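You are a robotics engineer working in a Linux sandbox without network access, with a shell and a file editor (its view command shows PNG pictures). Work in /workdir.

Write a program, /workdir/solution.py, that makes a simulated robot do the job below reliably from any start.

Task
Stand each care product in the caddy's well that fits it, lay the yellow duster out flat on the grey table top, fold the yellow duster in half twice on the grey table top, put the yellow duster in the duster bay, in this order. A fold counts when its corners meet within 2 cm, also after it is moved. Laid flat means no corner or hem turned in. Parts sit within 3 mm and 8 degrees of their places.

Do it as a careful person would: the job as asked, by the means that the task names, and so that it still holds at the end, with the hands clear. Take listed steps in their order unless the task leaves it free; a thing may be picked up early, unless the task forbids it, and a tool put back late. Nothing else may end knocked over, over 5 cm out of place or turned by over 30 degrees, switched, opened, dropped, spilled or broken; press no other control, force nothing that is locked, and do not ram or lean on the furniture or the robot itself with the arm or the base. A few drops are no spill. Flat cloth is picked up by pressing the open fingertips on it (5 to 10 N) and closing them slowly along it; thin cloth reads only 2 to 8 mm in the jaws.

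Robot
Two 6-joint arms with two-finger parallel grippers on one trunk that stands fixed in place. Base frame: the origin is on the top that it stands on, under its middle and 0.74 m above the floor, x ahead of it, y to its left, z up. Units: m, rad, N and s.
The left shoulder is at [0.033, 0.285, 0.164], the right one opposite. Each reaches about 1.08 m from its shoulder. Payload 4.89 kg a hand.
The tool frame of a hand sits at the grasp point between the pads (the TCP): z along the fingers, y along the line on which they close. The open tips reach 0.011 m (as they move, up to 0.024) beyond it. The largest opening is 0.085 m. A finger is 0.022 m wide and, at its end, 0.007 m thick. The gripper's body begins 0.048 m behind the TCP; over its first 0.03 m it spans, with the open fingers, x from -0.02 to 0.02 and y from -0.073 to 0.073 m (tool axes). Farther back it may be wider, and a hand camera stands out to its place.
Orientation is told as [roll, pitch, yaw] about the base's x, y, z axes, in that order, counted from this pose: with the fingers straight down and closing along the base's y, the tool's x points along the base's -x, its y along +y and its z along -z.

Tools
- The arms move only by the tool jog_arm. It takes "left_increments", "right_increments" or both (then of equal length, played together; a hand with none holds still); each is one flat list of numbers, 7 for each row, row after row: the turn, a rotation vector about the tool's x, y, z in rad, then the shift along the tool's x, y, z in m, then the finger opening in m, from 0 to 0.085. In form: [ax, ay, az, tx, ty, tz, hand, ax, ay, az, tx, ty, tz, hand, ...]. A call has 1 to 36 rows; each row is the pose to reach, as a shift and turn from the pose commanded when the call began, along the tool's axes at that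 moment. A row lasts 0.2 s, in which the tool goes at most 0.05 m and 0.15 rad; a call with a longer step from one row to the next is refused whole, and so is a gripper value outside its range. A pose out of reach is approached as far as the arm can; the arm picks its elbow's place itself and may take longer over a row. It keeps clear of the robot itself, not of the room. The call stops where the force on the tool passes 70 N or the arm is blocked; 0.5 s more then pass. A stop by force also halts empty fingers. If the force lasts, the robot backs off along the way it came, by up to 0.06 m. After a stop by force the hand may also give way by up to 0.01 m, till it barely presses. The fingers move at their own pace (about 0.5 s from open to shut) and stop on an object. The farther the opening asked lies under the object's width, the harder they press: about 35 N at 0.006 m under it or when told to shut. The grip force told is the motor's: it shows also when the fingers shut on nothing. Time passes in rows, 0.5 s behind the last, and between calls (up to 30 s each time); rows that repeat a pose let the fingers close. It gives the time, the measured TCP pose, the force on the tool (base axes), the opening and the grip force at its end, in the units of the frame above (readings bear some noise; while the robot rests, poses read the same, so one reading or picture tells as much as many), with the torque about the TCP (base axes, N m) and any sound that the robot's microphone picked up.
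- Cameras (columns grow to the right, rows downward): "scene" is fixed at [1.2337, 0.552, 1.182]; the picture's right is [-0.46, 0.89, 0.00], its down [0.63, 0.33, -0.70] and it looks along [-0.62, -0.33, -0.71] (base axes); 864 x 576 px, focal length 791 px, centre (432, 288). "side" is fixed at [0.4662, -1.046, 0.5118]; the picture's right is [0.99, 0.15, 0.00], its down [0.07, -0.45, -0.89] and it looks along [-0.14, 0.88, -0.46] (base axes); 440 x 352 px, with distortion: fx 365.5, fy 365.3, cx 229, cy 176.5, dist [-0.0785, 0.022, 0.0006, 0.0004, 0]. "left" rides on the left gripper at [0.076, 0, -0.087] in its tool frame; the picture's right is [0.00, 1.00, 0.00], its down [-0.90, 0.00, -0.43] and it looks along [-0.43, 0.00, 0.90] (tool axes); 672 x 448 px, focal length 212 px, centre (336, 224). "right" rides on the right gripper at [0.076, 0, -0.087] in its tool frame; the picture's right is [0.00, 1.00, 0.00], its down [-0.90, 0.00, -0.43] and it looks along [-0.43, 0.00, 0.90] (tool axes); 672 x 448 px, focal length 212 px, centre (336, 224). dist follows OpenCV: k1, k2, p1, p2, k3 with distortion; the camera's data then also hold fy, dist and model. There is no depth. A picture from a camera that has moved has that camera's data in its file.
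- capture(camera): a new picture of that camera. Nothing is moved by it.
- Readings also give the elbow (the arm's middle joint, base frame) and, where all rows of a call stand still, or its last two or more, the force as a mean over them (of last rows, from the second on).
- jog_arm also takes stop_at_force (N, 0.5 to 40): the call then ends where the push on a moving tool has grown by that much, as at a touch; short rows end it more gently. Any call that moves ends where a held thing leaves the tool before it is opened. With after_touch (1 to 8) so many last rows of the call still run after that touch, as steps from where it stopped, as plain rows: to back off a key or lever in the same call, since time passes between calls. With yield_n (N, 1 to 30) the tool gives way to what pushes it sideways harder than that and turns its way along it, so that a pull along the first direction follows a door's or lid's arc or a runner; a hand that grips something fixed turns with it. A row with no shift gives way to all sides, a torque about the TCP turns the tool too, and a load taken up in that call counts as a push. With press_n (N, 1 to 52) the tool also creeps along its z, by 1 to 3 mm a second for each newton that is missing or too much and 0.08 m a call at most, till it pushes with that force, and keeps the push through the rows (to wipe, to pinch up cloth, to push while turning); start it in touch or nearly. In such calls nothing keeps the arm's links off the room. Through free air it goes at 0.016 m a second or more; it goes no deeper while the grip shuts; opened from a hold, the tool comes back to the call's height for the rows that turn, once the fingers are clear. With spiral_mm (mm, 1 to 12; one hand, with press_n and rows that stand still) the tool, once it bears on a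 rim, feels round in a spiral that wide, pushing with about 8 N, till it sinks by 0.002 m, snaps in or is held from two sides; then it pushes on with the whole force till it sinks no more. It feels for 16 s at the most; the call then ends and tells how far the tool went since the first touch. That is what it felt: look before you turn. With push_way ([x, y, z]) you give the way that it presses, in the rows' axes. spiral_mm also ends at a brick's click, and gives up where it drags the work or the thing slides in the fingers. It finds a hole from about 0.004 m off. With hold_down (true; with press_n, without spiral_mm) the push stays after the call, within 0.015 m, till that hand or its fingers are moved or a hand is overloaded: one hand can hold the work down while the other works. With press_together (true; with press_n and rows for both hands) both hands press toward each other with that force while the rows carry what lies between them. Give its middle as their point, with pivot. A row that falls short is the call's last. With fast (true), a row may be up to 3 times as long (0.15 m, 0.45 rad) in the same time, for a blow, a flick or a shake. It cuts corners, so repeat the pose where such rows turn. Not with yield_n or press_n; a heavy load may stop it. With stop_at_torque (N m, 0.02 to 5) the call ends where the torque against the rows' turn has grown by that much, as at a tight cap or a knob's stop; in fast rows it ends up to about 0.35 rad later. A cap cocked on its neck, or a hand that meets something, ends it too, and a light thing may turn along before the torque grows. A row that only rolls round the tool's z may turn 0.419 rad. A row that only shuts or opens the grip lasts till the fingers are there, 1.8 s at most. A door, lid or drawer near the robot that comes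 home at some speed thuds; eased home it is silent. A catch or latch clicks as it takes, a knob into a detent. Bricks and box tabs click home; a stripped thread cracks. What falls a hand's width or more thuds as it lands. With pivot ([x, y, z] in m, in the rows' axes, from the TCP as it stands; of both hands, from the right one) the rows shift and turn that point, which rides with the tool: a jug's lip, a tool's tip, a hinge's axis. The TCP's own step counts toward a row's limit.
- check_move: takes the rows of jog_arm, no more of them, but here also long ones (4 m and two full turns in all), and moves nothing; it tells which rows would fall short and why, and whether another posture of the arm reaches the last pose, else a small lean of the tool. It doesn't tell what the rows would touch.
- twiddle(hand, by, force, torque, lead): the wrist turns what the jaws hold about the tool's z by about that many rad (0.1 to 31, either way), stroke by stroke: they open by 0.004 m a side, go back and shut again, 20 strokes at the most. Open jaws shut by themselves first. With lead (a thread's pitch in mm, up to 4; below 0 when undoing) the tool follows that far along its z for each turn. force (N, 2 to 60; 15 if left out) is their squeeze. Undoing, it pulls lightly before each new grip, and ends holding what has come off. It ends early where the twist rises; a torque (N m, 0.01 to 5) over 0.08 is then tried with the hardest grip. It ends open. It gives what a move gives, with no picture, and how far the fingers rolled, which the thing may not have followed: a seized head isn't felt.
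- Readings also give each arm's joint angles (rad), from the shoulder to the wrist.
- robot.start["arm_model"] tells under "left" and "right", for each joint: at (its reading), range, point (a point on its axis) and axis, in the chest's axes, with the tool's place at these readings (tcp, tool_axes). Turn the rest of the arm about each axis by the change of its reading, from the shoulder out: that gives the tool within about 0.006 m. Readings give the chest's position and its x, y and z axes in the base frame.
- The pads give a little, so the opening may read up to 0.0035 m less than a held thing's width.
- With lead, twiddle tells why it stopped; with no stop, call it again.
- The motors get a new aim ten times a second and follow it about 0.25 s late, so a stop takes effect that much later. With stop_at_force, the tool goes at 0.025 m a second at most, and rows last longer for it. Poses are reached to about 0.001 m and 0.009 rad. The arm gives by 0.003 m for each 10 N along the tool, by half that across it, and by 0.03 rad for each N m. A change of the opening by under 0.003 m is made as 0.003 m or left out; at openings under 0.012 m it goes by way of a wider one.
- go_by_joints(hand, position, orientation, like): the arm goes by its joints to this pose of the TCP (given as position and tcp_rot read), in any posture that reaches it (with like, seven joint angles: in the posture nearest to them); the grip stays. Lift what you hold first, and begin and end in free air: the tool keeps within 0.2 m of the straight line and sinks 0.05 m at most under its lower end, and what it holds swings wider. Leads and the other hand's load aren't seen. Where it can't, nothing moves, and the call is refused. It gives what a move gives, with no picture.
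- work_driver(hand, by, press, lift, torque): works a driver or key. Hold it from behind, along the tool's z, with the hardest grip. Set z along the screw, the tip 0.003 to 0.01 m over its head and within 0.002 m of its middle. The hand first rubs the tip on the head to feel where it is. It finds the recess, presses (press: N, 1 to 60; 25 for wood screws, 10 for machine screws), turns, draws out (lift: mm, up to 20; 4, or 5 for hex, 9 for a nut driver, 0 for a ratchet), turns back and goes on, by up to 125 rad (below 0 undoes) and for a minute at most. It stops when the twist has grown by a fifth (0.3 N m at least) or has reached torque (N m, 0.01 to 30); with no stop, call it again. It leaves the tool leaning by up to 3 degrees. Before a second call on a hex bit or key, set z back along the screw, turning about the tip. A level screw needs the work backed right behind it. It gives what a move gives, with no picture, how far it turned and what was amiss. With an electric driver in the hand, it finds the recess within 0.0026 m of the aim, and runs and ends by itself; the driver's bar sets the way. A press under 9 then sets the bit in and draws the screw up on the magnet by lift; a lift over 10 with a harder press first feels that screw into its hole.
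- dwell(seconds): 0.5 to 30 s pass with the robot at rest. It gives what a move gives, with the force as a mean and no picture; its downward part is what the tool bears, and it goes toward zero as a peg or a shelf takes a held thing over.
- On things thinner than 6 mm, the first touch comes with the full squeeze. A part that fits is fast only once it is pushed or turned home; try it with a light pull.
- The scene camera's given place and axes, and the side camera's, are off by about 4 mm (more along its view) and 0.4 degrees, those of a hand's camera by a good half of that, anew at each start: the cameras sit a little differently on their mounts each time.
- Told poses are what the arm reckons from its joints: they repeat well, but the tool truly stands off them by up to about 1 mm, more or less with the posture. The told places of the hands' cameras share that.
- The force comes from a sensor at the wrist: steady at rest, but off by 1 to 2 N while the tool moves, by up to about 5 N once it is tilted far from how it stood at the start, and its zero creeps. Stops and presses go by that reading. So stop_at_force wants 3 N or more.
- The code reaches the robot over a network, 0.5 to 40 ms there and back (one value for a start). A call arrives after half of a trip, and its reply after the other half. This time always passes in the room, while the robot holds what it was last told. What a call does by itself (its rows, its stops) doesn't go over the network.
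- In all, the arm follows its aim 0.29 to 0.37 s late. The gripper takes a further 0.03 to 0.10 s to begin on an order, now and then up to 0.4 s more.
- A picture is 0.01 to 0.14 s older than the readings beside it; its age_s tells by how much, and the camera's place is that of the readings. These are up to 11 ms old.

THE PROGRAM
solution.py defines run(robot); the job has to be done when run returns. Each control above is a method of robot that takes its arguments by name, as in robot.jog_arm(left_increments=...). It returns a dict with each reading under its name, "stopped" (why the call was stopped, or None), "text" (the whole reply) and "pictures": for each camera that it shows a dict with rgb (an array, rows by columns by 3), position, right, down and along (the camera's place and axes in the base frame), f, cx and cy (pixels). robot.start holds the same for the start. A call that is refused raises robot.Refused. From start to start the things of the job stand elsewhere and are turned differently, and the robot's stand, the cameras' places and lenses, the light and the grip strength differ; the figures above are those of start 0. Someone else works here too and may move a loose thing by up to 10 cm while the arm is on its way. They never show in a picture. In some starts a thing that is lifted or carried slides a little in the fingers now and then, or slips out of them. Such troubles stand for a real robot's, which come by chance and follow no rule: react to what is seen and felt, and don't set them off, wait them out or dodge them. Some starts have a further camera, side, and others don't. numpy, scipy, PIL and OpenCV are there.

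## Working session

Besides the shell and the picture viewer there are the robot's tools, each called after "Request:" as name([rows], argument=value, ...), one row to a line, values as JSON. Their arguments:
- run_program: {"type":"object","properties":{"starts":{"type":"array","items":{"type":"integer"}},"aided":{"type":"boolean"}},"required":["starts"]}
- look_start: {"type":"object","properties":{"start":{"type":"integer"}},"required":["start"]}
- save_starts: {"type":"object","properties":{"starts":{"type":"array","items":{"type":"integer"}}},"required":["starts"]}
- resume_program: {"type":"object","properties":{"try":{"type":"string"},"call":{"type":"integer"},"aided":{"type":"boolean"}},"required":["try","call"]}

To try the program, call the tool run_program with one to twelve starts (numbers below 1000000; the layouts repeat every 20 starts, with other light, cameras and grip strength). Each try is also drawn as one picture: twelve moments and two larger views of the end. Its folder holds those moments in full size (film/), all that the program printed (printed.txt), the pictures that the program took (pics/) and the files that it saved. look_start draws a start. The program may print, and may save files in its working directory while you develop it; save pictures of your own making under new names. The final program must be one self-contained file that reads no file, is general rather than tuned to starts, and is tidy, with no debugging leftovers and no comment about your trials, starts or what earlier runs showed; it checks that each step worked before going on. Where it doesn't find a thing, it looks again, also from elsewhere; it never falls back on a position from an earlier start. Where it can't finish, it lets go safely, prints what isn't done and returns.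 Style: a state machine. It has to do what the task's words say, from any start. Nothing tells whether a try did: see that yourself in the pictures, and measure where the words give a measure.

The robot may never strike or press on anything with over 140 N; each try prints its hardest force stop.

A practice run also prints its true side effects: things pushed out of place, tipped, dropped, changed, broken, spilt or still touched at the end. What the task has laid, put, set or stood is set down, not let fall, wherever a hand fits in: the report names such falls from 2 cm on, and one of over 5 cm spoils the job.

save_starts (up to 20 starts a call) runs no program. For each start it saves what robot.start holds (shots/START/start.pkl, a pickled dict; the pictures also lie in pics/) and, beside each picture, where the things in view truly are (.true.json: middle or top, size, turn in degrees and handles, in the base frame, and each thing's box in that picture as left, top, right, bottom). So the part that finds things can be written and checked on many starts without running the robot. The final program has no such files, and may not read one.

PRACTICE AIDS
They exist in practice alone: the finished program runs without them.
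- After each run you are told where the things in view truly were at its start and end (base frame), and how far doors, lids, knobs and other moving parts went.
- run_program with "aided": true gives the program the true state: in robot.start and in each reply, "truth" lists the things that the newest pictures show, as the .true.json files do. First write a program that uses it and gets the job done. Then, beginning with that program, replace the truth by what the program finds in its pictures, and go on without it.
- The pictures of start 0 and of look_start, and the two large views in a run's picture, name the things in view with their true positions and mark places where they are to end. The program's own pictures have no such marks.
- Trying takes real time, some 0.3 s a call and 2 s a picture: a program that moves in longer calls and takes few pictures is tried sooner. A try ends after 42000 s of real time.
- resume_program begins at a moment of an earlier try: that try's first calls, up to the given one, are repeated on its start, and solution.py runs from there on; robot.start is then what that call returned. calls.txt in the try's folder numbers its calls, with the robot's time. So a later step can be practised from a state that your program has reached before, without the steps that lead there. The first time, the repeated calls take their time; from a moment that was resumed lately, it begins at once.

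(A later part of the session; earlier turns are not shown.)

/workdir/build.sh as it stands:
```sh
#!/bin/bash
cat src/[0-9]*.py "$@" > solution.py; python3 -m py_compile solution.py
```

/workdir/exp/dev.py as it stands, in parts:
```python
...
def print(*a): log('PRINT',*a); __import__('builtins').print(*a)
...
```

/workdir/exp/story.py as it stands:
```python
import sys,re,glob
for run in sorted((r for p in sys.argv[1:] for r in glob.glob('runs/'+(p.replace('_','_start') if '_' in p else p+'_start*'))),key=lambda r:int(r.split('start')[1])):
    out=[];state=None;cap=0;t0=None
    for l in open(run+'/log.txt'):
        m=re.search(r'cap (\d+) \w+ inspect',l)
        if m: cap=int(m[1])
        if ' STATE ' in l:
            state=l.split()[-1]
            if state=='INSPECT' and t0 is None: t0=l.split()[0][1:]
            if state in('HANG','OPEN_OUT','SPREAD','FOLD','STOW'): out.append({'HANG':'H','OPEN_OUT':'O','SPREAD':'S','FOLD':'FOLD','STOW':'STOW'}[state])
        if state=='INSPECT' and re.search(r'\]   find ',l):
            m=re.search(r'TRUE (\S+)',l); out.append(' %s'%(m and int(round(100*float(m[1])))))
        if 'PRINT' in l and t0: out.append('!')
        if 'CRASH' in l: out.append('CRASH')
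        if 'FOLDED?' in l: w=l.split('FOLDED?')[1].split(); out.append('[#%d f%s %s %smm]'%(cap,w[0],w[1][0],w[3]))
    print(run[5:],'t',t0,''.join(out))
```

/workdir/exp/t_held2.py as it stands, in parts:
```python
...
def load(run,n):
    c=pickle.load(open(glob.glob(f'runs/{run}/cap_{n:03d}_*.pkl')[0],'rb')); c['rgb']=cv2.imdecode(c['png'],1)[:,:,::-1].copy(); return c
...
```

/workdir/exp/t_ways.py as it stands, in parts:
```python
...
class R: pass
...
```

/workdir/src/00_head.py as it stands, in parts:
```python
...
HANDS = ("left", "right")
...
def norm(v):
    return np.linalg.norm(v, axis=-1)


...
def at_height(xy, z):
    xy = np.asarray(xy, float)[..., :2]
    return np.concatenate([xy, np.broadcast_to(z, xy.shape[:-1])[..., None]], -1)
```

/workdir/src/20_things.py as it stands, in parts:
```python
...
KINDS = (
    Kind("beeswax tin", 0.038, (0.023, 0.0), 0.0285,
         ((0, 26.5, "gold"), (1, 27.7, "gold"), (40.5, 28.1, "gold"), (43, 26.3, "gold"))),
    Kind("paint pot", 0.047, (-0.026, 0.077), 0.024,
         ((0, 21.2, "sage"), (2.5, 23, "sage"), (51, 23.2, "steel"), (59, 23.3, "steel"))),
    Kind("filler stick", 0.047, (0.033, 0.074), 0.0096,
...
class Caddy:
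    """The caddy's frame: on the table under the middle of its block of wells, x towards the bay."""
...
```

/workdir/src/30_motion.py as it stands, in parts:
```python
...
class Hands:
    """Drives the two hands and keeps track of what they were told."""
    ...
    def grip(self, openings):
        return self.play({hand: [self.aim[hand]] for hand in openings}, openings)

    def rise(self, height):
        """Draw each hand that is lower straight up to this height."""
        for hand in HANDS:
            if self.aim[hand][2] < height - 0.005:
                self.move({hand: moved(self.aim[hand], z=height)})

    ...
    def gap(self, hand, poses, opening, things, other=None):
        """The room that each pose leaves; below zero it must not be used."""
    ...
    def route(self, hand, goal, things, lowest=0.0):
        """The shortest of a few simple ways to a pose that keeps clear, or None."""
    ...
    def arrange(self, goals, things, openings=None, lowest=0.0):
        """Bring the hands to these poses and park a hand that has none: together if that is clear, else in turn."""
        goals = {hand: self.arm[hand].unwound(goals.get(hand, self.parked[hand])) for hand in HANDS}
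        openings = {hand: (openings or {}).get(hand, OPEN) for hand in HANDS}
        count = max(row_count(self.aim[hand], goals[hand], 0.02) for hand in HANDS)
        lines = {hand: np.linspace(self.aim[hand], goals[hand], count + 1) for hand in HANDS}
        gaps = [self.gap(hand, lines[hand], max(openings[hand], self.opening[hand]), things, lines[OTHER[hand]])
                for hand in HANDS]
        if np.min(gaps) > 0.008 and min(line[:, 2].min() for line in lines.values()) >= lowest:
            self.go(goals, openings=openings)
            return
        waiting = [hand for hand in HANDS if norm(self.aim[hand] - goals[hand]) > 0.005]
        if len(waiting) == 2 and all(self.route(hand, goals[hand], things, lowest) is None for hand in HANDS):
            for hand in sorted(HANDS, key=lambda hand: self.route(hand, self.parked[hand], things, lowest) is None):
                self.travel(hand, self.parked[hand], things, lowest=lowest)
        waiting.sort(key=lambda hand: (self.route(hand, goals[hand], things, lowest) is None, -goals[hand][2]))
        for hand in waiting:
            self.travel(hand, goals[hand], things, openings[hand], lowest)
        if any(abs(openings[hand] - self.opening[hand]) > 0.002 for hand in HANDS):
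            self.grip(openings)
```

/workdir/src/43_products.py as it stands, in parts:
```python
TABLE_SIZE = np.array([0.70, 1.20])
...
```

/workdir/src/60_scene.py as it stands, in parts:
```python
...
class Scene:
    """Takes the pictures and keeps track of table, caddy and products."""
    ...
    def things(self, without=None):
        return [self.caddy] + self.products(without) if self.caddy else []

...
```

```bash
cd /workdir; python3 - <<'EOF'
def sub(f,a,b):
    s=open(f).read(); assert s.count(a)==1,(f,a,s.count(a)); open(f,'w').write(s.replace(a,b))
M='src/30_motion.py'
sub(M,'''        waiting = [hand for hand in HANDS if norm(self.aim[hand] - goals[hand]) > 0.005]
''','''        self.open_to({hand: min(openings[hand], self.opening[hand]) for hand in HANDS})
        waiting = [hand for hand in HANDS if norm(self.aim[hand] - goals[hand]) > 0.005]
''')
sub(M,'''        if any(abs(openings[hand] - self.opening[hand]) > 0.002 for hand in HANDS):
            self.grip(openings)
''','''        self.open_to(openings)
''')
sub(M,'''    def rise(self, height):''','''    def open_to(self, openings):
        if any(abs(opening - self.opening[hand]) > 0.002 for hand, opening in openings.items()):
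            self.grip(openings)

    def rise(self, height):''')
EOF
grep -n "arrange(" src/*.py; ./build.sh exp/dev.py exp/d62.py; for sy in -1; do SY=$sy PYTHONPATH=$PYTHONPATH:/workdir python3 exp/mock.py 2>&1 | tail -8; grep -E "view|STACK|CRASH" /tmp/mock_start4/log.txt; done;  grep -A22 "STATE FOLD" /tmp/mock_start4/log.txt | tail -23 | cut -c1-230; grep -h " jog " runs/059_start4/log.txt | head -18 | cut -c1-230
```

```text
src/30_motion.py:174:    def arrange(self, goals, things, openings=None, lowest=0.0):
src/60_scene.py:59:                hands.arrange({hand: poses[3 * choice % len(poses)]}, things)
src/60_scene.py:72:                hands.arrange({hand: pose}, things, lowest=0.09)
src/70_stock.py:24:            hands.arrange({"left": view, "right": TABLE_VIEWS[0]}, [], lowest=0.16)
src/70_stock.py:33:            hands.arrange({"right": view}, scene.things())
src/70_stock.py:116:        hands.arrange({hand: hover}, scene.things(), {hand: opening})
src/80_duster.py:219:        hands.arrange({hand: poses[0] for hand, (_, poses) in plan.items()}, things,
src/90_job.py:67:            hands.arrange({}, scene.things())
State.INSPECT
State.INSPECT
State.INSPECT State.INSPECT
State.INSPECT [ 1. -0.] [0.39377127 0.        ]
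fold: no clear way for the right hand
State.RECOVER_DUSTER [ 1. -0.] [0.39377127 0.        ]
State.INSPECT [0. 1.] [0.442     0.4776447] False
Not done: the duster is not folded and in its bay
[340.0 c166] STACK table order [0, 1, 2, 3] along [0.0, 0.0, 0.0, 0.0] side [0.0, 0.0, 0.0, 0.0] z [0.0, 1.0, 2.0, 3.0] gap 3 sides [159.0, 157.0, 159.0, 157.0] dent 1 u [1.0, -0.0] n [-0.0, -1.0] len 157 wid 159
[340.0 c166] view top 2
[346.2 c169] view hem 2
[350.1 c173] view tail 2
[372.9 c185] STACK table order [0, 1, 2, 3] along [0.0, 0.0, 0.0, 0.0] side [0.0, 0.0, 0.0, 0.0] z [0.0, 1.0, 2.0, 3.0] gap 3 sides [157.0, 159.0, 157.0, 159.0] dent 1 u [0.0, 1.0] n [1.0, -0.0] len 157 wid 159
[372.9 c185] view top 1
[379.1 c188] view hem 0
[380.0 c189] view tail 2
[332.3 c165] STATE FOLD
[332.3 c165]   best_plan 0.8s [[right, [0.3245, 0.0], [0.0, -1.0], -0.3, [0.3173, 0.0, 0.0266, 0.0, -0.3, -0.0], [0.3133, 0.0038, 0.0304, 0.0, -0.3, -0.6]], [left, [0.436, 0.0], [0.0, -1.0], 0.3, [0.4432, 0.0, 0.0266, -3.1416, -0.
[340.0 c166]   jog 36   l [0.4432, 0.0, 0.0987, -3.1416, -0.3, -0.0] w 0.06 F [0.0, 0.0, 0.0]
[340.0 c166] PRINT fold: no clear way for the right hand
[340.0 c166] PRINT State.RECOVER_DUSTER [1.0, -0.0] [0.3938, 0.0]
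[340.0 c166] STACK table order [0, 1, 2, 3] along [0.0, 0.0, 0.0, 0.0] side [0.0, 0.0, 0.0, 0.0] z [0.0, 1.0, 2.0, 3.0] gap 3 sides [159.0, 157.0, 159.0, 157.0] dent 1 u [1.0, -0.0] n [-0.0, -1.0] len 157 wid 159
[340.0 c166] view top 2
[345.3 c167]   jog 24   l [0.5, 0.5, 0.4021, 0.0, 0.0, 0.0] w 0.085 F [0.0, 0.0, 0.0] r [0.3, -0.004, 0.1221, 1.5708, 0.0, -0.0] w 0.085 F [0.0, 0.0, 0.0]
[346.2 c168]   jog 2   r [0.3, -0.004, 0.0551, 1.5708, 0.0, -0.0] w 0.085 F [0.0, 0.0, 0.0]
[346.2 c169]   cap 29 right start_top
[346.2 c169] view hem 2
[348.3 c170]   jog 8   l [0.5, 0.5, 0.4021, 0.0, 0.0, 0.0] w 0.085 F [0.0, 0.0, 0.0] r [0.312, -0.0257, 0.1221, 1.5708, -1.0, -0.0] w 0.085 F [0.0, 0.0, 0.0]
[349.2 c171]   jog 2   r [0.312, -0.0257, 0.057, 1.5708, -1.0, -0.0] w 0.085 F [0.0, 0.0, 0.0]
[349.2 c172]   cap 30 right start_hem
[350.1 c173]   jog 2   r [0.312, -0.0257, 0.1221, 1.5708, -1.0, -0.0] w 0.085 F [0.0, 0.0, 0.0]
[350.1 c173] view tail 2
[353.0 c174]   jog 12   l [0.5, 0.5, 0.4021, 0.0, 0.0, 0.0] w 0.085 F [0.0, 0.0, 0.0] r [0.3543, -0.068, 0.1221, 0.0, -1.0, -0.0] w 0.085 F [0.0, 0.0, 0.0]
[353.9 c175]   jog 2   r [0.3543, -0.068, 0.057, 0.0, -1.0, -0.0] w 0.085 F [0.0, 0.0, 0.0]
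[353.9 c176]   cap 31 right start_tail
[354.8 c177]   jog 2   r [0.3543, -0.068, 0.1421, 0.0, -1.0, -0.0] w 0.085 F [0.0, 0.0, 0.0]
[354.8 c177] STATE STOW
[354.8 c177]   best_plan 0.1s [[left, [0.435, 0.0], [-1.0, 0.0], 0.0, [0.435, 0.0, 0.0244, -1.5708, 0.0, -0.0], [0.442, 0.5076, 0.0382, 0.0, 0.0, -0.15]]]
[358.1 c178]   jog 14   l [0.451, 0.0, 0.0965, -1.5708, 0.0, 0.0] w 0.032 F [0.0, 0.0, 0.0] r [0.5, -0.5, 0.4021, -0.0, -0.0, -0.0] w 0.085 F [0.0, 0.0, 0.0]
[443.4 c1]   jog 1   l [0.4999, 0.5003, 0.4001, 0.005, -0.002, -0.002] w 0.0852 F [-0.3, -0.5, 0.1] r [0.3824, -0.0004, 0.308, -0.003, 0.002, 0.0] w 0.0852 F [1.8, 0.1, 0.4]
[449.9 c3]   jog 24   l [0.4339, 0.0005, 0.0954, -3.128, -0.302, -0.005] w 0.0804 F [-0.1, 0.1, 0.1] r [0.3009, -0.0012, 0.0965, 0.009, -0.3, 0.0] w 0.0804 F [0.5, 0.5, 0.0]
[451.8 c5]   jog 1   l [0.441, 0.0012, 0.0513, -3.126, -0.3, -0.004] w 0.036 F [-0.2, 0.0, 0.4] r [0.294, -0.0016, 0.0522, 0.007, -0.3, 0.0] w 0.0355 F [1.4, -0.1, 0.4]
[452.7 c6]   jog 1   l [0.4334, 0.0009, 0.0275, -3.126, -0.302, -0.004] w 0.036 F [-0.2, -0.1, 0.6] r [0.3012, -0.0013, 0.0284, 0.007, -0.3, 0.0] w 0.0355 F [0.4, 0.1, -0.4]
[455.9 c7]   jog 8 {'press_n': 14, 'push_way': [0.2955202066613396, 0.0, 0.955336489125606]}  l [0.4353, 0.0014, 0.0278, -3.126, -0.299, -0.01] w 0.0112 F [-1.7, 3.8, 15.8] r [0.3021, -0.0006, 0.0278, 0.009, -0.305, -0.002] w 0.01
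[457.2 c10]   jog 3   l [0.434, 0.0012, 0.0359, -3.128, -0.3, -0.005] w 0.0604 F [-0.2, -0.3, -0.8] r [0.3009, -0.0012, 0.0361, 0.007, -0.298, 0.004] w 0.0604 F [1.6, -0.1, 0.4]
[458.2 c13]   jog 1   l [0.4297, -0.0003, 0.031, -3.128, -0.302, -0.005] w 0.0604 F [-0.1, 0.1, 0.0] r [0.3017, -0.0018, 0.0309, 0.007, -0.298, 0.004] w 0.0604 F [1.6, -0.2, -0.2]
[459.1 c14]   jog 1   l [0.4301, -0.0006, 0.0234, -3.13, -0.3, -0.003] w 0.0604 F [-0.3, 0.1, 2.2] r [0.3013, -0.0024, 0.0231, 0.007, -0.298, 0.004] w 0.0604 F [1.5, 0.3, 0.9]
[463.2 c15]   jog 11 {'press_n': 20.0, 'push_way': [0.2955202066613396, 0.0, 0.955336489125606]}  l [0.4323, -0.0015, 0.0281, -3.128, -0.297, 0.004] w 0.0088 F [-1.3, 0.0, 20.2] r [0.3006, -0.001, 0.0272, 0.01, -0.309, 0.004] w 0.
[467.0 c18]   jog 15   l [0.1741, 0.0665, 0.1843, -1.568, -0.298, 0.005] w 0.0032 F [0.9, 0.7, -0.7] r [0.1746, -0.0664, 0.1841, 1.573, -0.3, 0.0] w 0.0044 F [1.0, 0.9, 0.7]
[470.2 c20]   jog 12   l [0.4335, 0.0643, 0.0284, -1.569, -0.302, -0.899] w 0.0032 F [-1.2, 1.8, 0.3] r [0.4342, -0.0641, 0.0281, 1.575, -0.302, 0.899] w 0.0044 F [0.6, 0.0, 2.5]
[472.2 c23]   jog 4   l [0.433, 0.0643, 0.0288, -1.567, -0.3, -0.902] w 0.0201 F [-1.3, 2.1, 1.2] r [0.4337, -0.0641, 0.0283, 1.576, -0.3, 0.901] w 0.0201 F [-0.1, -1.4, 3.4]
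[473.5 c24]   jog 3   l [0.4964, 0.0788, 0.0765, -1.567, -0.3, -0.901] w 0.0201 F [-1.1, 2.3, -0.3] r [0.4965, -0.0787, 0.0761, 1.576, -0.302, 0.899] w 0.0201 F [0.2, -1.4, 1.2]
[477.3 c25]   jog 15   l [0.4965, 0.5004, 0.3983, 0.002, -0.004, -0.004] w 0.0852 F [0.3, -0.5, -0.2] r [0.4121, -0.0008, 0.2269, 0.0, -0.004, 0.0] w 0.0852 F [0.9, -0.9, 0.5]
[481.5 c27]   jog 14   l [0.4965, 0.5002, 0.3982, 0.002, -0.002, -0.002] w 0.0852 F [0.4, -0.7, -0.4] r [0.4005, -0.0805, 0.0546, 1.578, -1.002, -0.009] w 0.0852 F [-0.3, -2.0, 1.7]
```

```bash
cd /workdir; grep -B3 -A3 "STATE FOLD" /tmp/mock_start4/log.txt | tail -8 | cut -c1-330; cat > exp/t_route.py <<'EOF'
exec(open('/workdir/exp/t_ways.py').read().split('for k in map')[0])
k=4
r=R(); r.start=pickle.load(open(f'/workdir/shots/{k}/start.pkl','rb')); H=Hands(r)
top=np.array([.25,.1]); sc=Scene(H); sc.table=np.array([top-TABLE_SIZE/2,top+TABLE_SIZE/2]); sc.caddy=Caddy(at_height(top+(0.03,0.33),0.),0.); sc.seated=list(KINDS)
H.aim['left']=np.array([0.4432, 0.0, 0.0987, -3.1416, -0.3, -0.0]); H.opening={'left':.06,'right':.06}
g=np.array([0.3173, 0.0, 0.0987, 0.0, -0.3, -0.0])
for st in ([.5,-.5,.4,0,0,0],[.47,-.146,.1,1.57,0,.6],[.47,-.146,.1,-1.57,0,-.6],[.38,0,.3,0,0,0]):
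    H.aim['right']=np.array(st); print(st,H.gap('right',np.array([st,g]),.06,sc.things()),H.route('right',g,sc.things()))
EOF
python3 exp/t_route.py
```

```text
--
[331.2 c164]   jog 4   l [0.4438, 0.143, 0.0302, 1.5708, -0.0, 0.6] w 0.02 F [0.0, 0.0, 0.0] r [0.4438, -0.143, 0.0302, 1.5708, 0.0, 0.6] w 0.02 F [0.0, 0.0, 0.0]
[332.3 c165]   jog 3   l [0.4889, 0.143, 0.0962, 1.5708, -0.0, 0.6] w 0.02 F [0.0, 0.0, 0.0] r [0.4889, -0.143, 0.0962, 1.5708, 0.0, 0.6] w 0.02 F [0.0, 0.0, 0.0]
[332.3 c165] PRINT State.INSPECT [1.0, -0.0] [0.3938, 0.0]
[332.3 c165] STATE FOLD
[332.3 c165]   best_plan 0.8s [[right, [0.3245, 0.0], [0.0, -1.0], -0.3, [0.3173, 0.0, 0.0266, 0.0, -0.3, -0.0], [0.3133, 0.0038, 0.0304, 0.0, -0.3, -0.6]], [left, [0.436, 0.0], [0.0, -1.0], 0.3, [0.4432, 0.0, 0.0266, -3.1416, -0.3, 0.0], [0.4367, 0.0038, 0.0304, -3.1416, -0.3, 0.6]]]
[340.0 c166]   jog 36   l [0.4432, 0.0, 0.0987, -3.1416, -0.3, -0.0] w 0.06 F [0.0, 0.0, 0.0]
[340.0 c166] PRINT fold: no clear way for the right hand
[0.5, -0.5, 0.4, 0, 0, 0] [0.06601198 0.02838469] [array([ 0.3173,  0.    ,  0.0987,  0.    , -0.3   , -0.    ])]
[0.47, -0.146, 0.1, 1.57, 0, 0.6] [0.00394293 0.02838469] [array([ 0.447095, -0.1241  ,  0.42    ,  1.3345  , -0.045   ,  0.51    ]), array([ 0.3173,  0.    ,  0.0987,  0.    , -0.3   , -0.    ])]
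[0.47, -0.146, 0.1, -1.57, 0, -0.6] [-0.00100426  0.02838469] None
[0.38, 0, 0.3, 0, 0, 0] [-0.04701983  0.02838469] [array([ 0.3173,  0.    ,  0.0987,  0.    , -0.3   , -0.    ])]
```

Request:
run_program(starts=[0,1,5,12,15,17,18,19,6,9,11,14], aided=true)

```text
start 0: the program ran to its end; ended at 1045 s after 528 calls; force stops 0; side effects: none; picture: runs/062_start0/film.png
truly, at the start (base frame, m): oak oil bottle middle [0.355, -0.363, 0.053], turned -158.0 degrees; touch-up paint pot middle [0.231, -0.355, 0.03], turned -159.0 degrees; wax brush middle [0.225, -0.197, 0.053], turned 57.0 degrees; scratch pen middle [0.351, -0.144, 0.038], turned 113.0 degrees; beeswax tin middle [0.482, -0.249, 0.022], turned -26.0 degrees; glue bottle middle [0.417, -0.144, 0.044], turned -76.0 degrees; wax filler stick middle [0.134, -0.262, 0.03], turned 102.0 degrees; yellow duster middle [0.344, 0.078, 0.017], its own corners [[0.361, -0.015, 0.001], [0.313, 0.087, 0.001], [0.383, 0.188, 0.001], [0.458, 0.049, 0.001]], 32% lying open; grey table top top [0.25, 0.05, 0.0], turned 90.0 degrees; duster bay top [0.442, 0.38, 0.006], turned 90.0 degrees; oak caddy middle [0.385, 0.38, 0.017], turned 90.0 degrees
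truly, at the end (base frame, m): oak oil bottle middle [0.251, 0.3, 0.059], turned 171.0 degrees; touch-up paint pot middle [0.254, 0.458, 0.036], turned 126.0 degrees; wax brush middle [0.243, 0.354, 0.059], turned -63.0 degrees; scratch pen middle [0.243, 0.4, 0.044], turned 98.0 degrees; beeswax tin middle [0.302, 0.38, 0.028], turned -26.0 degrees; glue bottle middle [0.311, 0.307, 0.05], turned -77.0 degrees; wax filler stick middle [0.313, 0.454, 0.036], turned -90.0 degrees; yellow duster middle [0.308, -0.002, 0.002], its own corners [[0.189, -0.174, 0.001], [0.475, -0.148, 0.001], [0.45, 0.168, 0.012], [0.167, 0.148, 0.001]], 93% lying open; grey table top top [0.25, 0.05, 0.0], turned 90.0 degrees; duster bay top [0.442, 0.38, 0.006], turned 90.0 degrees; oak caddy middle [0.385, 0.38, 0.017], turned 90.0 degrees
The fold is not true, so the duster is opened again.
spread: stopped in row 4 (right hand): the held thing left the tool; the commanded pose is now the measured one
Not done: the duster is not folded and in its bay

start 1: the program ran to its end; ended at 1049 s after 503 calls; force stops 0; side effects: none; picture: runs/062_start1/film.png
truly, at the start (base frame, m): oak oil bottle middle [0.281, -0.473, 0.053], turned -138.0 degrees; touch-up paint pot middle [0.498, -0.323, 0.03], turned 171.0 degrees; wax brush middle [0.267, -0.316, 0.053], turned 103.0 degrees; scratch pen middle [0.266, -0.375, 0.038], turned 127.0 degrees; beeswax tin middle [0.499, -0.442, 0.022], turned 138.0 degrees; glue bottle middle [0.425, -0.198, 0.044], turned 28.0 degrees; wax filler stick middle [0.312, -0.22, 0.03], turned -69.0 degrees; yellow duster middle [0.341, -0.063, 0.016], its own corners [[0.328, -0.17, 0.001], [0.311, -0.055, 0.001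], [0.404, 0.032, 0.001], [0.418, -0.141, 0.001]], 30% lying open; duster bay top [0.442, 0.28, 0.006], turned 90.0 degrees; oak caddy middle [0.385, 0.28, 0.017], turned 90.0 degrees
truly, at the end (base frame, m): oak oil bottle middle [0.252, 0.199, 0.059], turned 147.0 degrees; touch-up paint pot middle [0.253, 0.357, 0.036], turned -116.0 degrees; wax brush middle [0.243, 0.254, 0.059], turned 135.0 degrees; scratch pen middle [0.242, 0.299, 0.044], turned -68.0 degrees; beeswax tin middle [0.304, 0.281, 0.028], turned -57.0 degrees; glue bottle middle [0.311, 0.206, 0.05], turned 29.0 degrees; wax filler stick middle [0.313, 0.354, 0.036], turned 0.0 degrees; yellow duster middle [0.378, -0.043, 0.002], its own corners [[0.54, -0.206, 0.006], [0.224, -0.204, 0.001], [0.216, 0.116, 0.006], [0.525, 0.102, 0.01]], 100% lying open; grey table top top [0.25, -0.05, 0.0], turned 90.0 degrees; duster bay top [0.442, 0.28, 0.006], turned 90.0 degrees
open_out: stopped in row 3 (left hand): the held thing left the tool; the commanded pose is now the measured one
Not done: the duster is not folded and in its bay

start 5: the program ran to its end; ended at 1061 s after 536 calls; force stops 0; side effects: none; picture: runs/062_start5/film.png
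truly, at the start (base frame, m): oak oil bottle middle [0.279, -0.2, 0.053], turned 74.0 degrees; touch-up paint pot middle [0.421, -0.256, 0.03], turned -4.0 degrees; wax brush middle [0.327, -0.27, 0.053], turned 63.0 degrees; scratch pen middle [0.372, -0.379, 0.038], turned 97.0 degrees; beeswax tin middle [0.329, -0.523, 0.022], turned -34.0 degrees; glue bottle middle [0.537, -0.227, 0.044], turned 46.0 degrees; wax filler stick middle [0.26, -0.347, 0.03], turned -128.0 degrees; yellow duster middle [0.385, -0.033, 0.018], its own corners [[0.437, -0.129, 0.001], [0.351, -0.035, 0.001], [0.364, 0.086, 0.001], [0.481, -0.068, 0.001]], 32% lying open; grey table top top [0.25, -0.05, 0.0], turned 90.0 degrees; duster bay top [0.442, 0.28, 0.006], turned 90.0 degrees; oak caddy middle [0.385, 0.28, 0.017], turned 90.0 degrees
truly, at the end (base frame, m): oak oil bottle middle [0.251, 0.2, 0.059], turned 104.0 degrees; touch-up paint pot middle [0.254, 0.357, 0.036], turned -110.0 degrees; wax brush middle [0.244, 0.256, 0.059], turned 33.0 degrees; scratch pen middle [0.241, 0.299, 0.044], turned 142.0 degrees; beeswax tin middle [0.304, 0.28, 0.028], turned 131.0 degrees; glue bottle middle [0.311, 0.206, 0.05], turned 47.0 degrees; wax filler stick middle [0.312, 0.354, 0.036], turned 180.0 degrees; yellow duster middle [0.32, -0.113, 0.008], its own corners [[0.357, -0.206, 0.01], [0.312, -0.251, 0.007], [0.502, -0.041, 0.002], [0.227, 0.046, 0.01]], 54% lying open; grey table top top [0.25, -0.05, 0.0], turned 90.0 degrees; duster bay top [0.442, 0.28, 0.006], turned 90.0 degrees
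stow: the duster cannot be reached
The fold is not true, so the duster is opened again.
hang: the duster was not pinched
hang: the duster has slipped
The fold is not true, so the duster is opened again.
Not done: the duster is not folded and in its bay

start 12: the program ran to its end; ended at 981 s after 487 calls; force stops 0; side effects: none; picture: runs/062_start12/film.png
truly, at the start (base frame, m): oak oil bottle middle [0.383, -0.061, 0.053], turned -118.0 degrees; touch-up paint pot middle [0.145, -0.306, 0.03], turned -52.0 degrees; wax brush middle [0.168, -0.218, 0.053], turned 121.0 degrees; scratch pen middle [0.302, -0.105, 0.038], turned 117.0 degrees; beeswax tin middle [0.432, -0.203, 0.022], turned -14.0 degrees; glue bottle middle [0.275, -0.05, 0.044], turned 140.0 degrees; wax filler stick middle [0.504, -0.038, 0.03], turned -3.0 degrees; yellow duster middle [0.373, 0.08, 0.017], its own corners [[0.412, -0.008, 0.001], [0.342, 0.078, 0.001], [0.371, 0.205, 0.001], [0.475, 0.038, 0.001]], 35% lying open; grey table top top [0.25, 0.1, 0.0], turned 90.0 degrees; duster bay top [0.442, 0.43, 0.006], turned 90.0 degrees; oak caddy middle [0.385, 0.43, 0.017], turned 90.0 degrees
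truly, at the end (base frame, m): oak oil bottle middle [0.252, 0.351, 0.059], turned 117.0 degrees; touch-up paint pot middle [0.254, 0.507, 0.036], turned -42.0 degrees; wax brush middle [0.243, 0.404, 0.059], turned -89.0 degrees; scratch pen middle [0.241, 0.45, 0.044], turned 106.0 degrees; beeswax tin middle [0.302, 0.43, 0.028], turned -11.0 degrees; glue bottle middle [0.311, 0.356, 0.05], turned 141.0 degrees; wax filler stick middle [0.312, 0.504, 0.036], turned 0.0 degrees; yellow duster middle [0.351, -0.006, 0.006], its own corners [[0.26, 0.058, 0.011], [0.26, 0.052, 0.001], [0.285, 0.077, 0.004], [0.28, 0.073, 0.009]], 27% lying open; grey table top top [0.25, 0.1, 0.0], turned 90.0 degrees; duster bay top [0.442, 0.43, 0.006], turned 90.0 degrees; oak caddy middle [0.385, 0.43, 0.017], turned 90.0 degrees
carry: stopped in row 2 (left hand): the held thing left the tool; the commanded pose is now the measured one
carry: stopped in row 10 (right hand): the held thing left the tool; the commanded pose is now the measured one
The fold is not true, so the duster is opened again.
The fold is not true, so the duster is opened again.
Not done: the duster is not folded and in its bay

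start 15: the program ran to its end; ended at 1022 s after 517 calls; force stops 0; side effects: none; picture: runs/062_start15/film.png
truly, at the start (base frame, m): oak oil bottle middle [0.316, -0.141, 0.053], turned 62.0 degrees; touch-up paint pot middle [0.06, -0.239, 0.03], turned 119.0 degrees; wax brush middle [0.213, -0.249, 0.053], turned 72.0 degrees; scratch pen middle [0.329, -0.285, 0.038], turned 102.0 degrees; beeswax tin middle [0.445, -0.109, 0.022], turned 121.0 degrees; glue bottle middle [0.264, -0.274, 0.044], turned 101.0 degrees; wax filler stick middle [0.182, -0.196, 0.03], turned 135.0 degrees; yellow duster middle [0.383, 0.017, 0.018], its own corners [[0.452, -0.056, 0.001], [0.378, 0.03, 0.004], [0.347, 0.131, 0.001], [0.468, 0.007, 0.001]], 28% lying open; grey table top top [0.25, 0.0, 0.0], turned 90.0 degrees; duster bay top [0.442, 0.33, 0.006], turned 90.0 degrees; oak caddy middle [0.385, 0.33, 0.017], turned 90.0 degrees
truly, at the end (base frame, m): oak oil bottle middle [0.25, 0.251, 0.059], turned 61.0 degrees; touch-up paint pot middle [0.254, 0.407, 0.036], turned 31.0 degrees; wax brush middle [0.243, 0.304, 0.059], turned 88.0 degrees; scratch pen middle [0.241, 0.349, 0.044], turned 148.0 degrees; beeswax tin middle [0.302, 0.331, 0.028], turned 107.0 degrees; glue bottle middle [0.311, 0.257, 0.05], turned -79.0 degrees; wax filler stick middle [0.313, 0.404, 0.036], turned 180.0 degrees; yellow duster middle [0.359, 0.0, 0.003], its own corners [[0.282, 0.166, 0.001], [0.281, -0.157, 0.001], [0.289, -0.169, 0.001], [0.295, 0.145, 0.001]], 51% lying open; grey table top top [0.25, 0.0, 0.0], turned 90.0 degrees; duster bay top [0.442, 0.33, 0.006], turned 90.0 degrees; oak caddy middle [0.385, 0.33, 0.017],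 turned 90.0 degrees
open_out: stopped in row 3 (right hand): the held thing left the tool; the commanded pose is now the measured one
The fold is not true, so the duster is opened again.
The fold is not true, so the duster is opened again.
The fold is not true, so the duster is opened again.
Not done: the duster is not folded and in its bay

start 17: the program ran to its end; ended at 1045 s after 521 calls; force stops 0; side effects: none; picture: runs/062_start17/film.png
truly, at the start (base frame, m): oak oil bottle middle [0.404, -0.33, 0.053], turned -87.0 degrees; touch-up paint pot middle [0.215, -0.389, 0.03], turned -76.0 degrees; wax brush middle [0.152, -0.204, 0.053], turned 125.0 degrees; scratch pen middle [0.376, -0.203, 0.038], turned 70.0 degrees; beeswax tin middle [0.445, -0.205, 0.022], turned 16.0 degrees; glue bottle middle [0.409, -0.469, 0.044], turned 17.0 degrees; wax filler stick middle [0.172, -0.139, 0.03], turned -110.0 degrees; yellow duster middle [0.323, 0.01, 0.017], its own corners [[0.375, -0.073, 0.001], [0.291, 0.004, 0.001], [0.298, 0.139, 0.001], [0.417, -0.016, 0.001]], 31% lying open; grey table top top [0.25, 0.0, 0.0], turned 90.0 degrees; duster bay top [0.442, 0.33, 0.006], turned 90.0 degrees; oak caddy middle [0.385, 0.33, 0.017], turned 90.0 degrees
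truly, at the end (base frame, m): oak oil bottle middle [0.251, 0.251, 0.059], turned -87.0 degrees; touch-up paint pot middle [0.253, 0.408, 0.036], turned -109.0 degrees; wax brush middle [0.244, 0.305, 0.059], turned 139.0 degrees; scratch pen middle [0.241, 0.349, 0.044], turned 144.0 degrees; beeswax tin middle [0.302, 0.331, 0.028], turned -4.0 degrees; glue bottle middle [0.311, 0.257, 0.05], turned -165.0 degrees; wax filler stick middle [0.312, 0.405, 0.036], turned 179.0 degrees; yellow duster middle [0.369, 0.017, 0.002], its own corners [[0.208, 0.184, 0.002], [0.236, -0.127, 0.015], [0.532, -0.147, 0.004], [0.517, 0.16, 0.001]], 99% lying open; grey table top top [0.25, 0.0, 0.0], turned 90.0 degrees; duster bay top [0.442, 0.33, 0.006], turned 90.0 degrees; oak caddy middle [0.385, 0.33, 0.017], turned 90.0 degrees
Not done: the duster is not folded and in its bay

start 18: the program ran to its end; ended at 1020 s after 512 calls; force stops 0; side effects: none; picture: runs/062_start18/film.png
truly, at the start (base frame, m): oak oil bottle middle [0.455, -0.296, 0.053], turned 176.0 degrees; touch-up paint pot middle [0.52, -0.148, 0.03], turned 91.0 degrees; wax brush middle [0.386, -0.236, 0.053], turned 85.0 degrees; scratch pen middle [0.329, -0.204, 0.038], turned 87.0 degrees; beeswax tin middle [0.136, -0.256, 0.022], turned -92.0 degrees; glue bottle middle [0.525, -0.308, 0.044], turned -10.0 degrees; wax filler stick middle [0.375, -0.068, 0.03], turned 142.0 degrees; yellow duster middle [0.398, 0.078, 0.018], its own corners [[0.409, -0.013, 0.001], [0.384, 0.092, 0.001], [0.439, 0.183, 0.001], [0.5, 0.025, 0.003]], 33% lying open; grey table top top [0.25, 0.1, 0.0], turned 90.0 degrees; duster bay top [0.442, 0.43, 0.006], turned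 90.0 degrees; oak caddy middle [0.385, 0.43, 0.017], turned 90.0 degrees
truly, at the end (base frame, m): oak oil bottle middle [0.251, 0.35, 0.059], turned 56.0 degrees; touch-up paint pot middle [0.254, 0.508, 0.036], turned 90.0 degrees; wax brush middle [0.284, -0.312, 0.012], turned 91.0 degrees; scratch pen middle [0.241, 0.451, 0.044], turned 68.0 degrees; beeswax tin middle [0.303, 0.43, 0.028], turned 117.0 degrees; glue bottle middle [0.311, 0.356, 0.05], turned -11.0 degrees; wax filler stick middle [0.312, 0.505, 0.036], turned 180.0 degrees; yellow duster middle [0.354, 0.001, 0.006], its own corners [[0.301, -0.095, 0.001], [0.273, -0.059, 0.009], [0.248, -0.045, 0.001], [0.275, -0.064, 0.012]], 29% lying open; grey table top top [0.25, 0.1, 0.0], turned 90.0 degrees; duster bay top [0.442, 0.43, 0.006], turned 90.0 degrees; oak caddy middle [0.385, 0.43, 0.017], turned 90.0 degrees
carry: stopped in row 2 (right hand): the held thing left the tool; the commanded pose is now the measured one
carry: stopped in row 2 (right hand): the held thing left the tool; the commanded pose is now the measured one
carry: stopped in row 2 (left hand): the held thing left the tool; the commanded pose is now the measured one
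The fold is not true, so the duster is opened again.
The fold is not true, so the duster is opened again.
Not done: the wax brush is not in its well; the duster is not folded and in its bay

start 19: the program ran to its end; ended at 996 s after 505 calls; force stops 0; side effects: none; picture: runs/062_start19/film.png
truly, at the start (base frame, m): oak oil bottle middle [0.39, -0.302, 0.053], turned -90.0 degrees; touch-up paint pot middle [0.503, -0.133, 0.03], turned -31.0 degrees; wax brush middle [0.332, -0.246, 0.053], turned 77.0 degrees; scratch pen middle [0.276, -0.241, 0.038], turned 125.0 degrees; beeswax tin middle [0.123, -0.178, 0.022], turned 69.0 degrees; glue bottle middle [0.195, -0.288, 0.044], turned 85.0 degrees; wax filler stick middle [0.469, -0.42, 0.03], turned -134.0 degrees; yellow duster middle [0.408, -0.003, 0.016], its own corners [[0.422, -0.109, 0.001], [0.369, 0.0, 0.001], [0.432, 0.117, 0.001], [0.494, -0.067, 0.001]], 32% lying open; grey table top top [0.25, 0.0, 0.0], turned 90.0 degrees; duster bay top [0.442, 0.33, 0.006], turned 90.0 degrees; oak caddy middle [0.385, 0.33, 0.017], turned 90.0 degrees
truly, at the end (base frame, m): oak oil bottle middle [0.251, 0.249, 0.059], turned -89.0 degrees; touch-up paint pot middle [0.255, 0.408, 0.036], turned -30.0 degrees; wax brush middle [0.242, 0.305, 0.059], turned 18.0 degrees; scratch pen middle [0.242, 0.349, 0.044], turned 6.0 degrees; beeswax tin middle [0.302, 0.33, 0.028], turned 55.0 degrees; glue bottle middle [0.311, 0.256, 0.05], turned 39.0 degrees; wax filler stick middle [0.313, 0.403, 0.036], turned -180.0 degrees; yellow duster middle [0.392, -0.235, 0.011], its own corners [[0.417, -0.046, 0.033], [0.499, -0.227, 0.003], [0.395, -0.459, 0.002], [0.334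, -0.224, 0.013]], 44% lying open; grey table top top [0.25, 0.0, 0.0], turned 90.0 degrees; duster bay top [0.442, 0.33, 0.006], turned 90.0 degrees; oak caddy middle [0.385, 0.33, 0.017], turned 90.0 degrees
stow: the left hand fell short
smooth: the duster cannot be reached
Not done: the duster is not folded and in its bay

start 6: the program ran to its end; ended at 977 s after 471 calls; force stops 0; side effects: none; picture: runs/062_start6/film.png
truly, at the start (base frame, m): oak oil bottle middle [0.444, -0.329, 0.053], turned -136.0 degrees; touch-up paint pot middle [0.146, -0.545, 0.03], turned 138.0 degrees; wax brush middle [0.313, -0.429, 0.053], turned 87.0 degrees; scratch pen middle [0.32, -0.254, 0.038], turned 112.0 degrees; beeswax tin middle [0.476, -0.518, 0.022], turned -129.0 degrees; glue bottle middle [0.46, -0.42, 0.044], turned -55.0 degrees; wax filler stick middle [0.262, -0.314, 0.03], turned -49.0 degrees; yellow duster middle [0.33, -0.073, 0.017], its own corners [[0.364, -0.161, 0.001], [0.283, -0.088, 0.001], [0.336, 0.046, 0.001], [0.435, -0.114, 0.001]], 33% lying open; grey table top top [0.25, -0.1, 0.0], turned 90.0 degrees; duster bay top [0.442, 0.23, 0.006], turned 90.0 degrees; oak caddy middle [0.385, 0.23, 0.017], turned 90.0 degrees
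truly, at the end (base frame, m): oak oil bottle middle [0.252, 0.149, 0.059], turned -136.0 degrees; touch-up paint pot middle [0.255, 0.306, 0.036], turned 139.0 degrees; wax brush middle [0.243, 0.205, 0.059], turned 119.0 degrees; scratch pen middle [0.242, 0.25, 0.044], turned -167.0 degrees; beeswax tin middle [0.302, 0.229, 0.028], turned -114.0 degrees; glue bottle middle [0.311, 0.156, 0.05], turned -56.0 degrees; wax filler stick middle [0.314, 0.304, 0.036], turned 90.0 degrees; yellow duster middle [0.373, -0.305, 0.009], its own corners [[0.317, -0.174, 0.008], [0.423, -0.276, 0.001], [0.435, -0.502, 0.001], [0.318, -0.264, 0.001]], 47% lying open; grey table top top [0.25, -0.1, 0.0], turned 90.0 degrees; duster bay top [0.443, 0.229, 0.006], turned 90.0 degrees
The fold is not true, so the duster is opened again.
The fold is not true, so the duster is opened again.
open_out: stopped in row 3 (left hand): the held thing left the tool; the commanded pose is now the measured one
spread: the duster was not pinched
Not done: the duster is not folded and in its bay

start 9: the program ran to its end; ended at 993 s after 486 calls; force stops 0; side effects: none; picture: runs/062_start9/film.png
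truly, at the start (base frame, m): oak oil bottle middle [0.325, -0.1, 0.053], turned -41.0 degrees; touch-up paint pot middle [0.185, -0.28, 0.03], turned -134.0 degrees; wax brush middle [0.305, -0.271, 0.053], turned 70.0 degrees; scratch pen middle [0.29, -0.193, 0.038], turned 112.0 degrees; beeswax tin middle [0.488, -0.211, 0.022], turned 31.0 degrees; glue bottle middle [0.516, -0.354, 0.044], turned 125.0 degrees; wax filler stick middle [0.552, -0.082, 0.03], turned -147.0 degrees; yellow duster middle [0.333, 0.126, 0.017], its own corners [[0.388, 0.047, 0.001], [0.321, 0.132, 0.001], [0.316, 0.247, 0.001], [0.425, 0.115, 0.001]], 28% lying open; grey table top top [0.25, 0.1, 0.0], turned 90.0 degrees; duster bay top [0.442, 0.43, 0.006], turned 90.0 degrees; oak caddy middle [0.385, 0.43, 0.017], turned 90.0 degrees
truly, at the end (base frame, m): oak oil bottle middle [0.251, 0.35, 0.059], turned -160.0 degrees; touch-up paint pot middle [0.254, 0.507, 0.036], turned 135.0 degrees; wax brush middle [0.244, 0.405, 0.059], turned -136.0 degrees; scratch pen middle [0.242, 0.451, 0.044], turned 83.0 degrees; beeswax tin middle [0.302, 0.432, 0.028], turned 32.0 degrees; glue bottle middle [0.311, 0.357, 0.05], turned 124.0 degrees; wax filler stick middle [0.313, 0.505, 0.036], turned -180.0 degrees; yellow duster middle [0.376, -0.199, 0.011], its own corners [[0.442, -0.22, 0.001], [0.426, -0.215, 0.001], [0.406, -0.02, 0.003], [0.302, -0.082, 0.009]], 35% lying open; grey table top top [0.25, 0.1, 0.0], turned 90.0 degrees; duster bay top [0.442, 0.43, 0.006], turned 90.0 degrees; oak caddy middle [0.385, 0.43, 0.017], turned 90.0 degrees
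The fold is not true, so the duster is opened again.
The fold is not true, so the duster is opened again.
Not done: the duster is not folded and in its bay

start 11: the program ran to its end; ended at 1064 s after 548 calls; force stops 0; side effects: none; picture: runs/062_start11/film.png
truly, at the start (base frame, m): oak oil bottle middle [0.408, -0.476, 0.053], turned -52.0 degrees; touch-up paint pot middle [0.288, -0.262, 0.03], turned 153.0 degrees; wax brush middle [0.268, -0.381, 0.053], turned 59.0 degrees; scratch pen middle [0.197, -0.365, 0.038], turned 81.0 degrees; beeswax tin middle [0.411, -0.15, 0.022], turned -136.0 degrees; glue bottle middle [0.449, -0.316, 0.044], turned -154.0 degrees; wax filler stick middle [0.404, -0.218, 0.03], turned 101.0 degrees; yellow duster middle [0.258, -0.029, 0.017], its own corners [[0.294, -0.12, 0.001], [0.226, -0.027, 0.001], [0.251, 0.09, 0.001], [0.367, -0.067, 0.001]], 32% lying open; grey table top top [0.2, -0.05, 0.0], turned 90.0 degrees; duster bay top [0.392, 0.28, 0.006], turned 90.0 degrees; oak caddy middle [0.335, 0.28, 0.017], turned 90.0 degrees
truly, at the end (base frame, m): oak oil bottle middle [0.201, 0.199, 0.059], turned 38.0 degrees; touch-up paint pot middle [0.205, 0.357, 0.036], turned -107.0 degrees; wax brush middle [0.192, 0.255, 0.059], turned -17.0 degrees; scratch pen middle [0.192, 0.299, 0.044], turned -24.0 degrees; beeswax tin middle [0.253, 0.279, 0.028], turned -91.0 degrees; glue bottle middle [0.26, 0.205, 0.05], turned -154.0 degrees; wax filler stick middle [0.264, 0.355, 0.036], turned -90.0 degrees; yellow duster middle [0.316, -0.055, 0.003], its own corners [[0.233, 0.104, 0.006], [0.238, 0.1, 0.004], [0.242, -0.224, 0.001], [0.259, -0.197, 0.008]], 51%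 lying open; grey table top top [0.2, -0.05, 0.0], turned 90.0 degrees; duster bay top [0.392, 0.28, 0.006], turned 90.0 degrees
spread: stopped in row 4 (right hand): the held thing left the tool; the commanded pose is now the measured one
spread: stopped in row 4 (right hand): the held thing left the tool; the commanded pose is now the measured one
spread: stopped in row 4 (left hand): the held thing left the tool; the commanded pose is now the measured one
The fold is not true, so the duster is opened again.
The fold is not true, so the duster is opened again.
Not done: the duster is not folded and in its bay

start 14: the program ran to its end; ended at 976 s after 483 calls; force stops 0; side effects: none; picture: runs/062_start14/film.png
truly, at the start (base frame, m): oak oil bottle middle [0.55, -0.244, 0.053], turned -20.0 degrees; touch-up paint pot middle [0.436, -0.305, 0.03], turned -174.0 degrees; wax brush middle [0.187, -0.215, 0.053], turned 101.0 degrees; scratch pen middle [0.191, -0.164, 0.038], turned 62.0 degrees; beeswax tin middle [0.256, -0.054, 0.022], turned -102.0 degrees; glue bottle middle [0.379, -0.175, 0.044], turned 144.0 degrees; wax filler stick middle [0.127, -0.174, 0.03], turned 41.0 degrees; yellow duster middle [0.322, 0.076, 0.021], its own corners [[0.367, 0.017, 0.001], [0.308, 0.087, 0.002], [0.308, 0.188, 0.002], [0.371, 0.034, 0.022]], 27% lying open; duster bay top [0.442, 0.43, 0.006], turned 90.0 degrees; oak caddy middle [0.385, 0.43, 0.017], turned 90.0 degrees
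truly, at the end (base frame, m): oak oil bottle middle [0.251, 0.35, 0.059], turned -137.0 degrees; touch-up paint pot middle [0.255, 0.507, 0.036], turned -173.0 degrees; wax brush middle [0.243, 0.404, 0.059], turned -124.0 degrees; scratch pen middle [0.243, 0.45, 0.044], turned -28.0 degrees; beeswax tin middle [0.303, 0.429, 0.028], turned -101.0 degrees; glue bottle middle [0.311, 0.356, 0.05], turned 144.0 degrees; wax filler stick middle [0.313, 0.504, 0.036], turned -180.0 degrees; yellow duster middle [0.44, 0.427, 0.011], its own corners [[0.488, 0.327, 0.016], [0.501, 0.345, 0.007], [0.521, 0.356, 0.024], [0.503, 0.341, 0.007]], 28% lying open; grey table top top [0.25, 0.1, 0.0], turned 90.0 degrees; duster bay top [0.442, 0.43, 0.006], turned 90.0 degrees; oak caddy middle [0.385, 0.43, 0.017], turned 90.0 degrees
The fold is not true, so the duster is opened again.
The fold is not true, so the duster is opened again.
Not done: the duster is not folded and in its bay
```

```bash
cd /workdir; sed -i "s/'FOLD','STOW'): out.append({/'FOLD','STOW','SMOOTH'): out.append({'SMOOTH':'M',/" exp/story.py; python3 exp/story.py 062
```

```text
062_start0 t 216.3  32H 54O 61S 99M 100FOLD 51[#61 f1 T 7mm]FOLD 27[#68 f2 T 28mm]STOW 27[#76 f2 T 21mm]H 19H 23H 39O 38S 52S 72S 99M 99M 100FOLD 51[#101 f1 T 5mm]FOLD 28[#108 f2 F 30mm]STOW 28[#116 f2 F 30mm]!H 24H 34O 36S! 37S 49H 48O 47S 68S 88M 93!
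062_start1 t 215.7  30H 27O! 38S 83M 83M 91S 92M 93M 100FOLD 50[#69 f1 T 11mm]FOLD 26[#76 f2 T 20mm]STOW 27[#84 f2 T 18mm]H 17H 23H 26H 33S 30H 26H 26H 32S 33S 47H 34S 37S 26H 37O 46S 86M 90M 98S 100!
062_start5 t 217.0  32H 33O 37S 52S 79S 90M 93M 95S 99M 99FOLD 53[#71 f1 T 5mm]FOLD 27[#78 f2 T 28mm]STOW 27[#86 f2 F 25mm]STOW! 27!H 17H! 18H! 19H 33S 68S 89M 97M 98S 91M 96M 97S 95M 95M 99S 99M 99M 100S 93M 94M 100FOLD 49[#135 f1 T 29mm]!H 33S 44S 54!
062_start6 t 242.3  33H 54O 59S 100M 100M 100FOLD 53[#64 f1 T 3mm]FOLD 28[#71 f2 F 32mm]!H 26H 23H 30S 66S 67S 88M 88M 93S 100M 100M 99FOLD 52[#100 f1 T 28mm]!H 44O 47S 47S 46H 38O! 31S 38S! 37H 47!
062_start9 t 209.3  28H 50O 40S 95M 98M 100S 94M 96M 100S 100M 100M 99S 98M 100FOLD 53[#78 f1 T 26mm]!H 37S 35S 61S 97M 96M 96S 94M 99FOLD 52[#99 f1 T 18mm]FOLD 28[#106 f2 F 49mm]!H 28H 24H 27H 33S 43S 48H 35!
062_start11 t 238.4  32H 57O 55S 98M 96M 99S 85M 84M 86S! 74S! 66H 55O 53S 92M 94M 98S 88M 90M 91S 89M 91M 98S! 93S 96M 96M 99FOLD 50[#107 f1 T 10mm]FOLD 29[#114 f2 F 51mm]!H 26H 34S 47S 97M 97M 98S 94M 96M 99S 100M 100FOLD 51[#143 f1 T 33mm]!!
062_start12 t 264.7  35H 24H 30S 59S 61S 58H 32O 42S 77S 93M 96M 100FOLD 52[#86 f1 T 9mm]FOLD 27[#93 f2 F 29mm]STOW 27[#101 f2 F 33mm]!H 24H 23H 27H 31S 60S 96M 98M 99FOLD 53[#124 f1 T 5mm]FOLD 27[#131 f2 F 35mm]!!
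062_start14 t 212.4  27H 32O 43S 84M 87M 93S 100M 100FOLD 50[#66 f1 T 8mm]FOLD 27[#73 f2 F 41mm]!H 25H 17H 24H 24H 34O 46S 49S 53H 38O 48S 87M 91M 95S 99M 100FOLD 50[#111 f1 T 12mm]FOLD 28[#118 f2 F 25mm]STOW 28[#126 f2 F 45mm]!!
062_start15 t 227.4  28H 37O! 59S 97M 98M 100FOLD 53[#65 f1 T 10mm]FOLD 27[#72 f2 F 31mm]!H 29H 23H 40O 41S 52S 50H 41O 49S 85M 93M 99S 99M 100FOLD 51[#106 f1 T 21mm]FOLD 27[#113 f2 F 31mm]!H 23H 35S 38S 65S 92M 99M 100FOLD 51[#135 f1 T 25mm]!!
062_start17 t 208.0  31H 52O 62S 93M 97M 100FOLD 53[#61 f1 T 7mm]FOLD 28[#68 f2 F 25mm]STOW 27[#75 f2 T 21mm]H 26H 17H 24H 21H 26H 28H 35O 35S 46S 51H 47O 41S 54S 51H 35O 53S 90M 94M 95S 97M 98M 98S 98M 97M 99!
062_start18 t 247.5  33H 70O 64S 99M 100FOLD 50[#68 f1 T 21mm]FOLD 26[#75 f2 T 27mm]STOW 26[#83 f2 T 26mm]H 22H 32O 32S 52S 93M 97M 97S 98M 99FOLD 50[#108 f1 T 20mm]FOLD 29[#115 f2 F 122mm]!H 27H 41O 38S 39S 59S 94M 98M 100FOLD 50[#137 f1 T 13mm]FOLD 29!!
062_start19 t 216.1  32H 50O 64S 96M 100FOLD 53[#59 f1 T 7mm]FOLD 27[#66 f2 F 29mm]STOW! 27[#69 f2 F 29mm]STOW 26[#77 f2 T 20mm]H 23H 23H 21H 31O 38S 38S 61S 85M 88M 86S 88M 89M 91S 97M 96M 98S 100M 99M 99S 98M 98M! 98S 100M 99M 98H 44!
```

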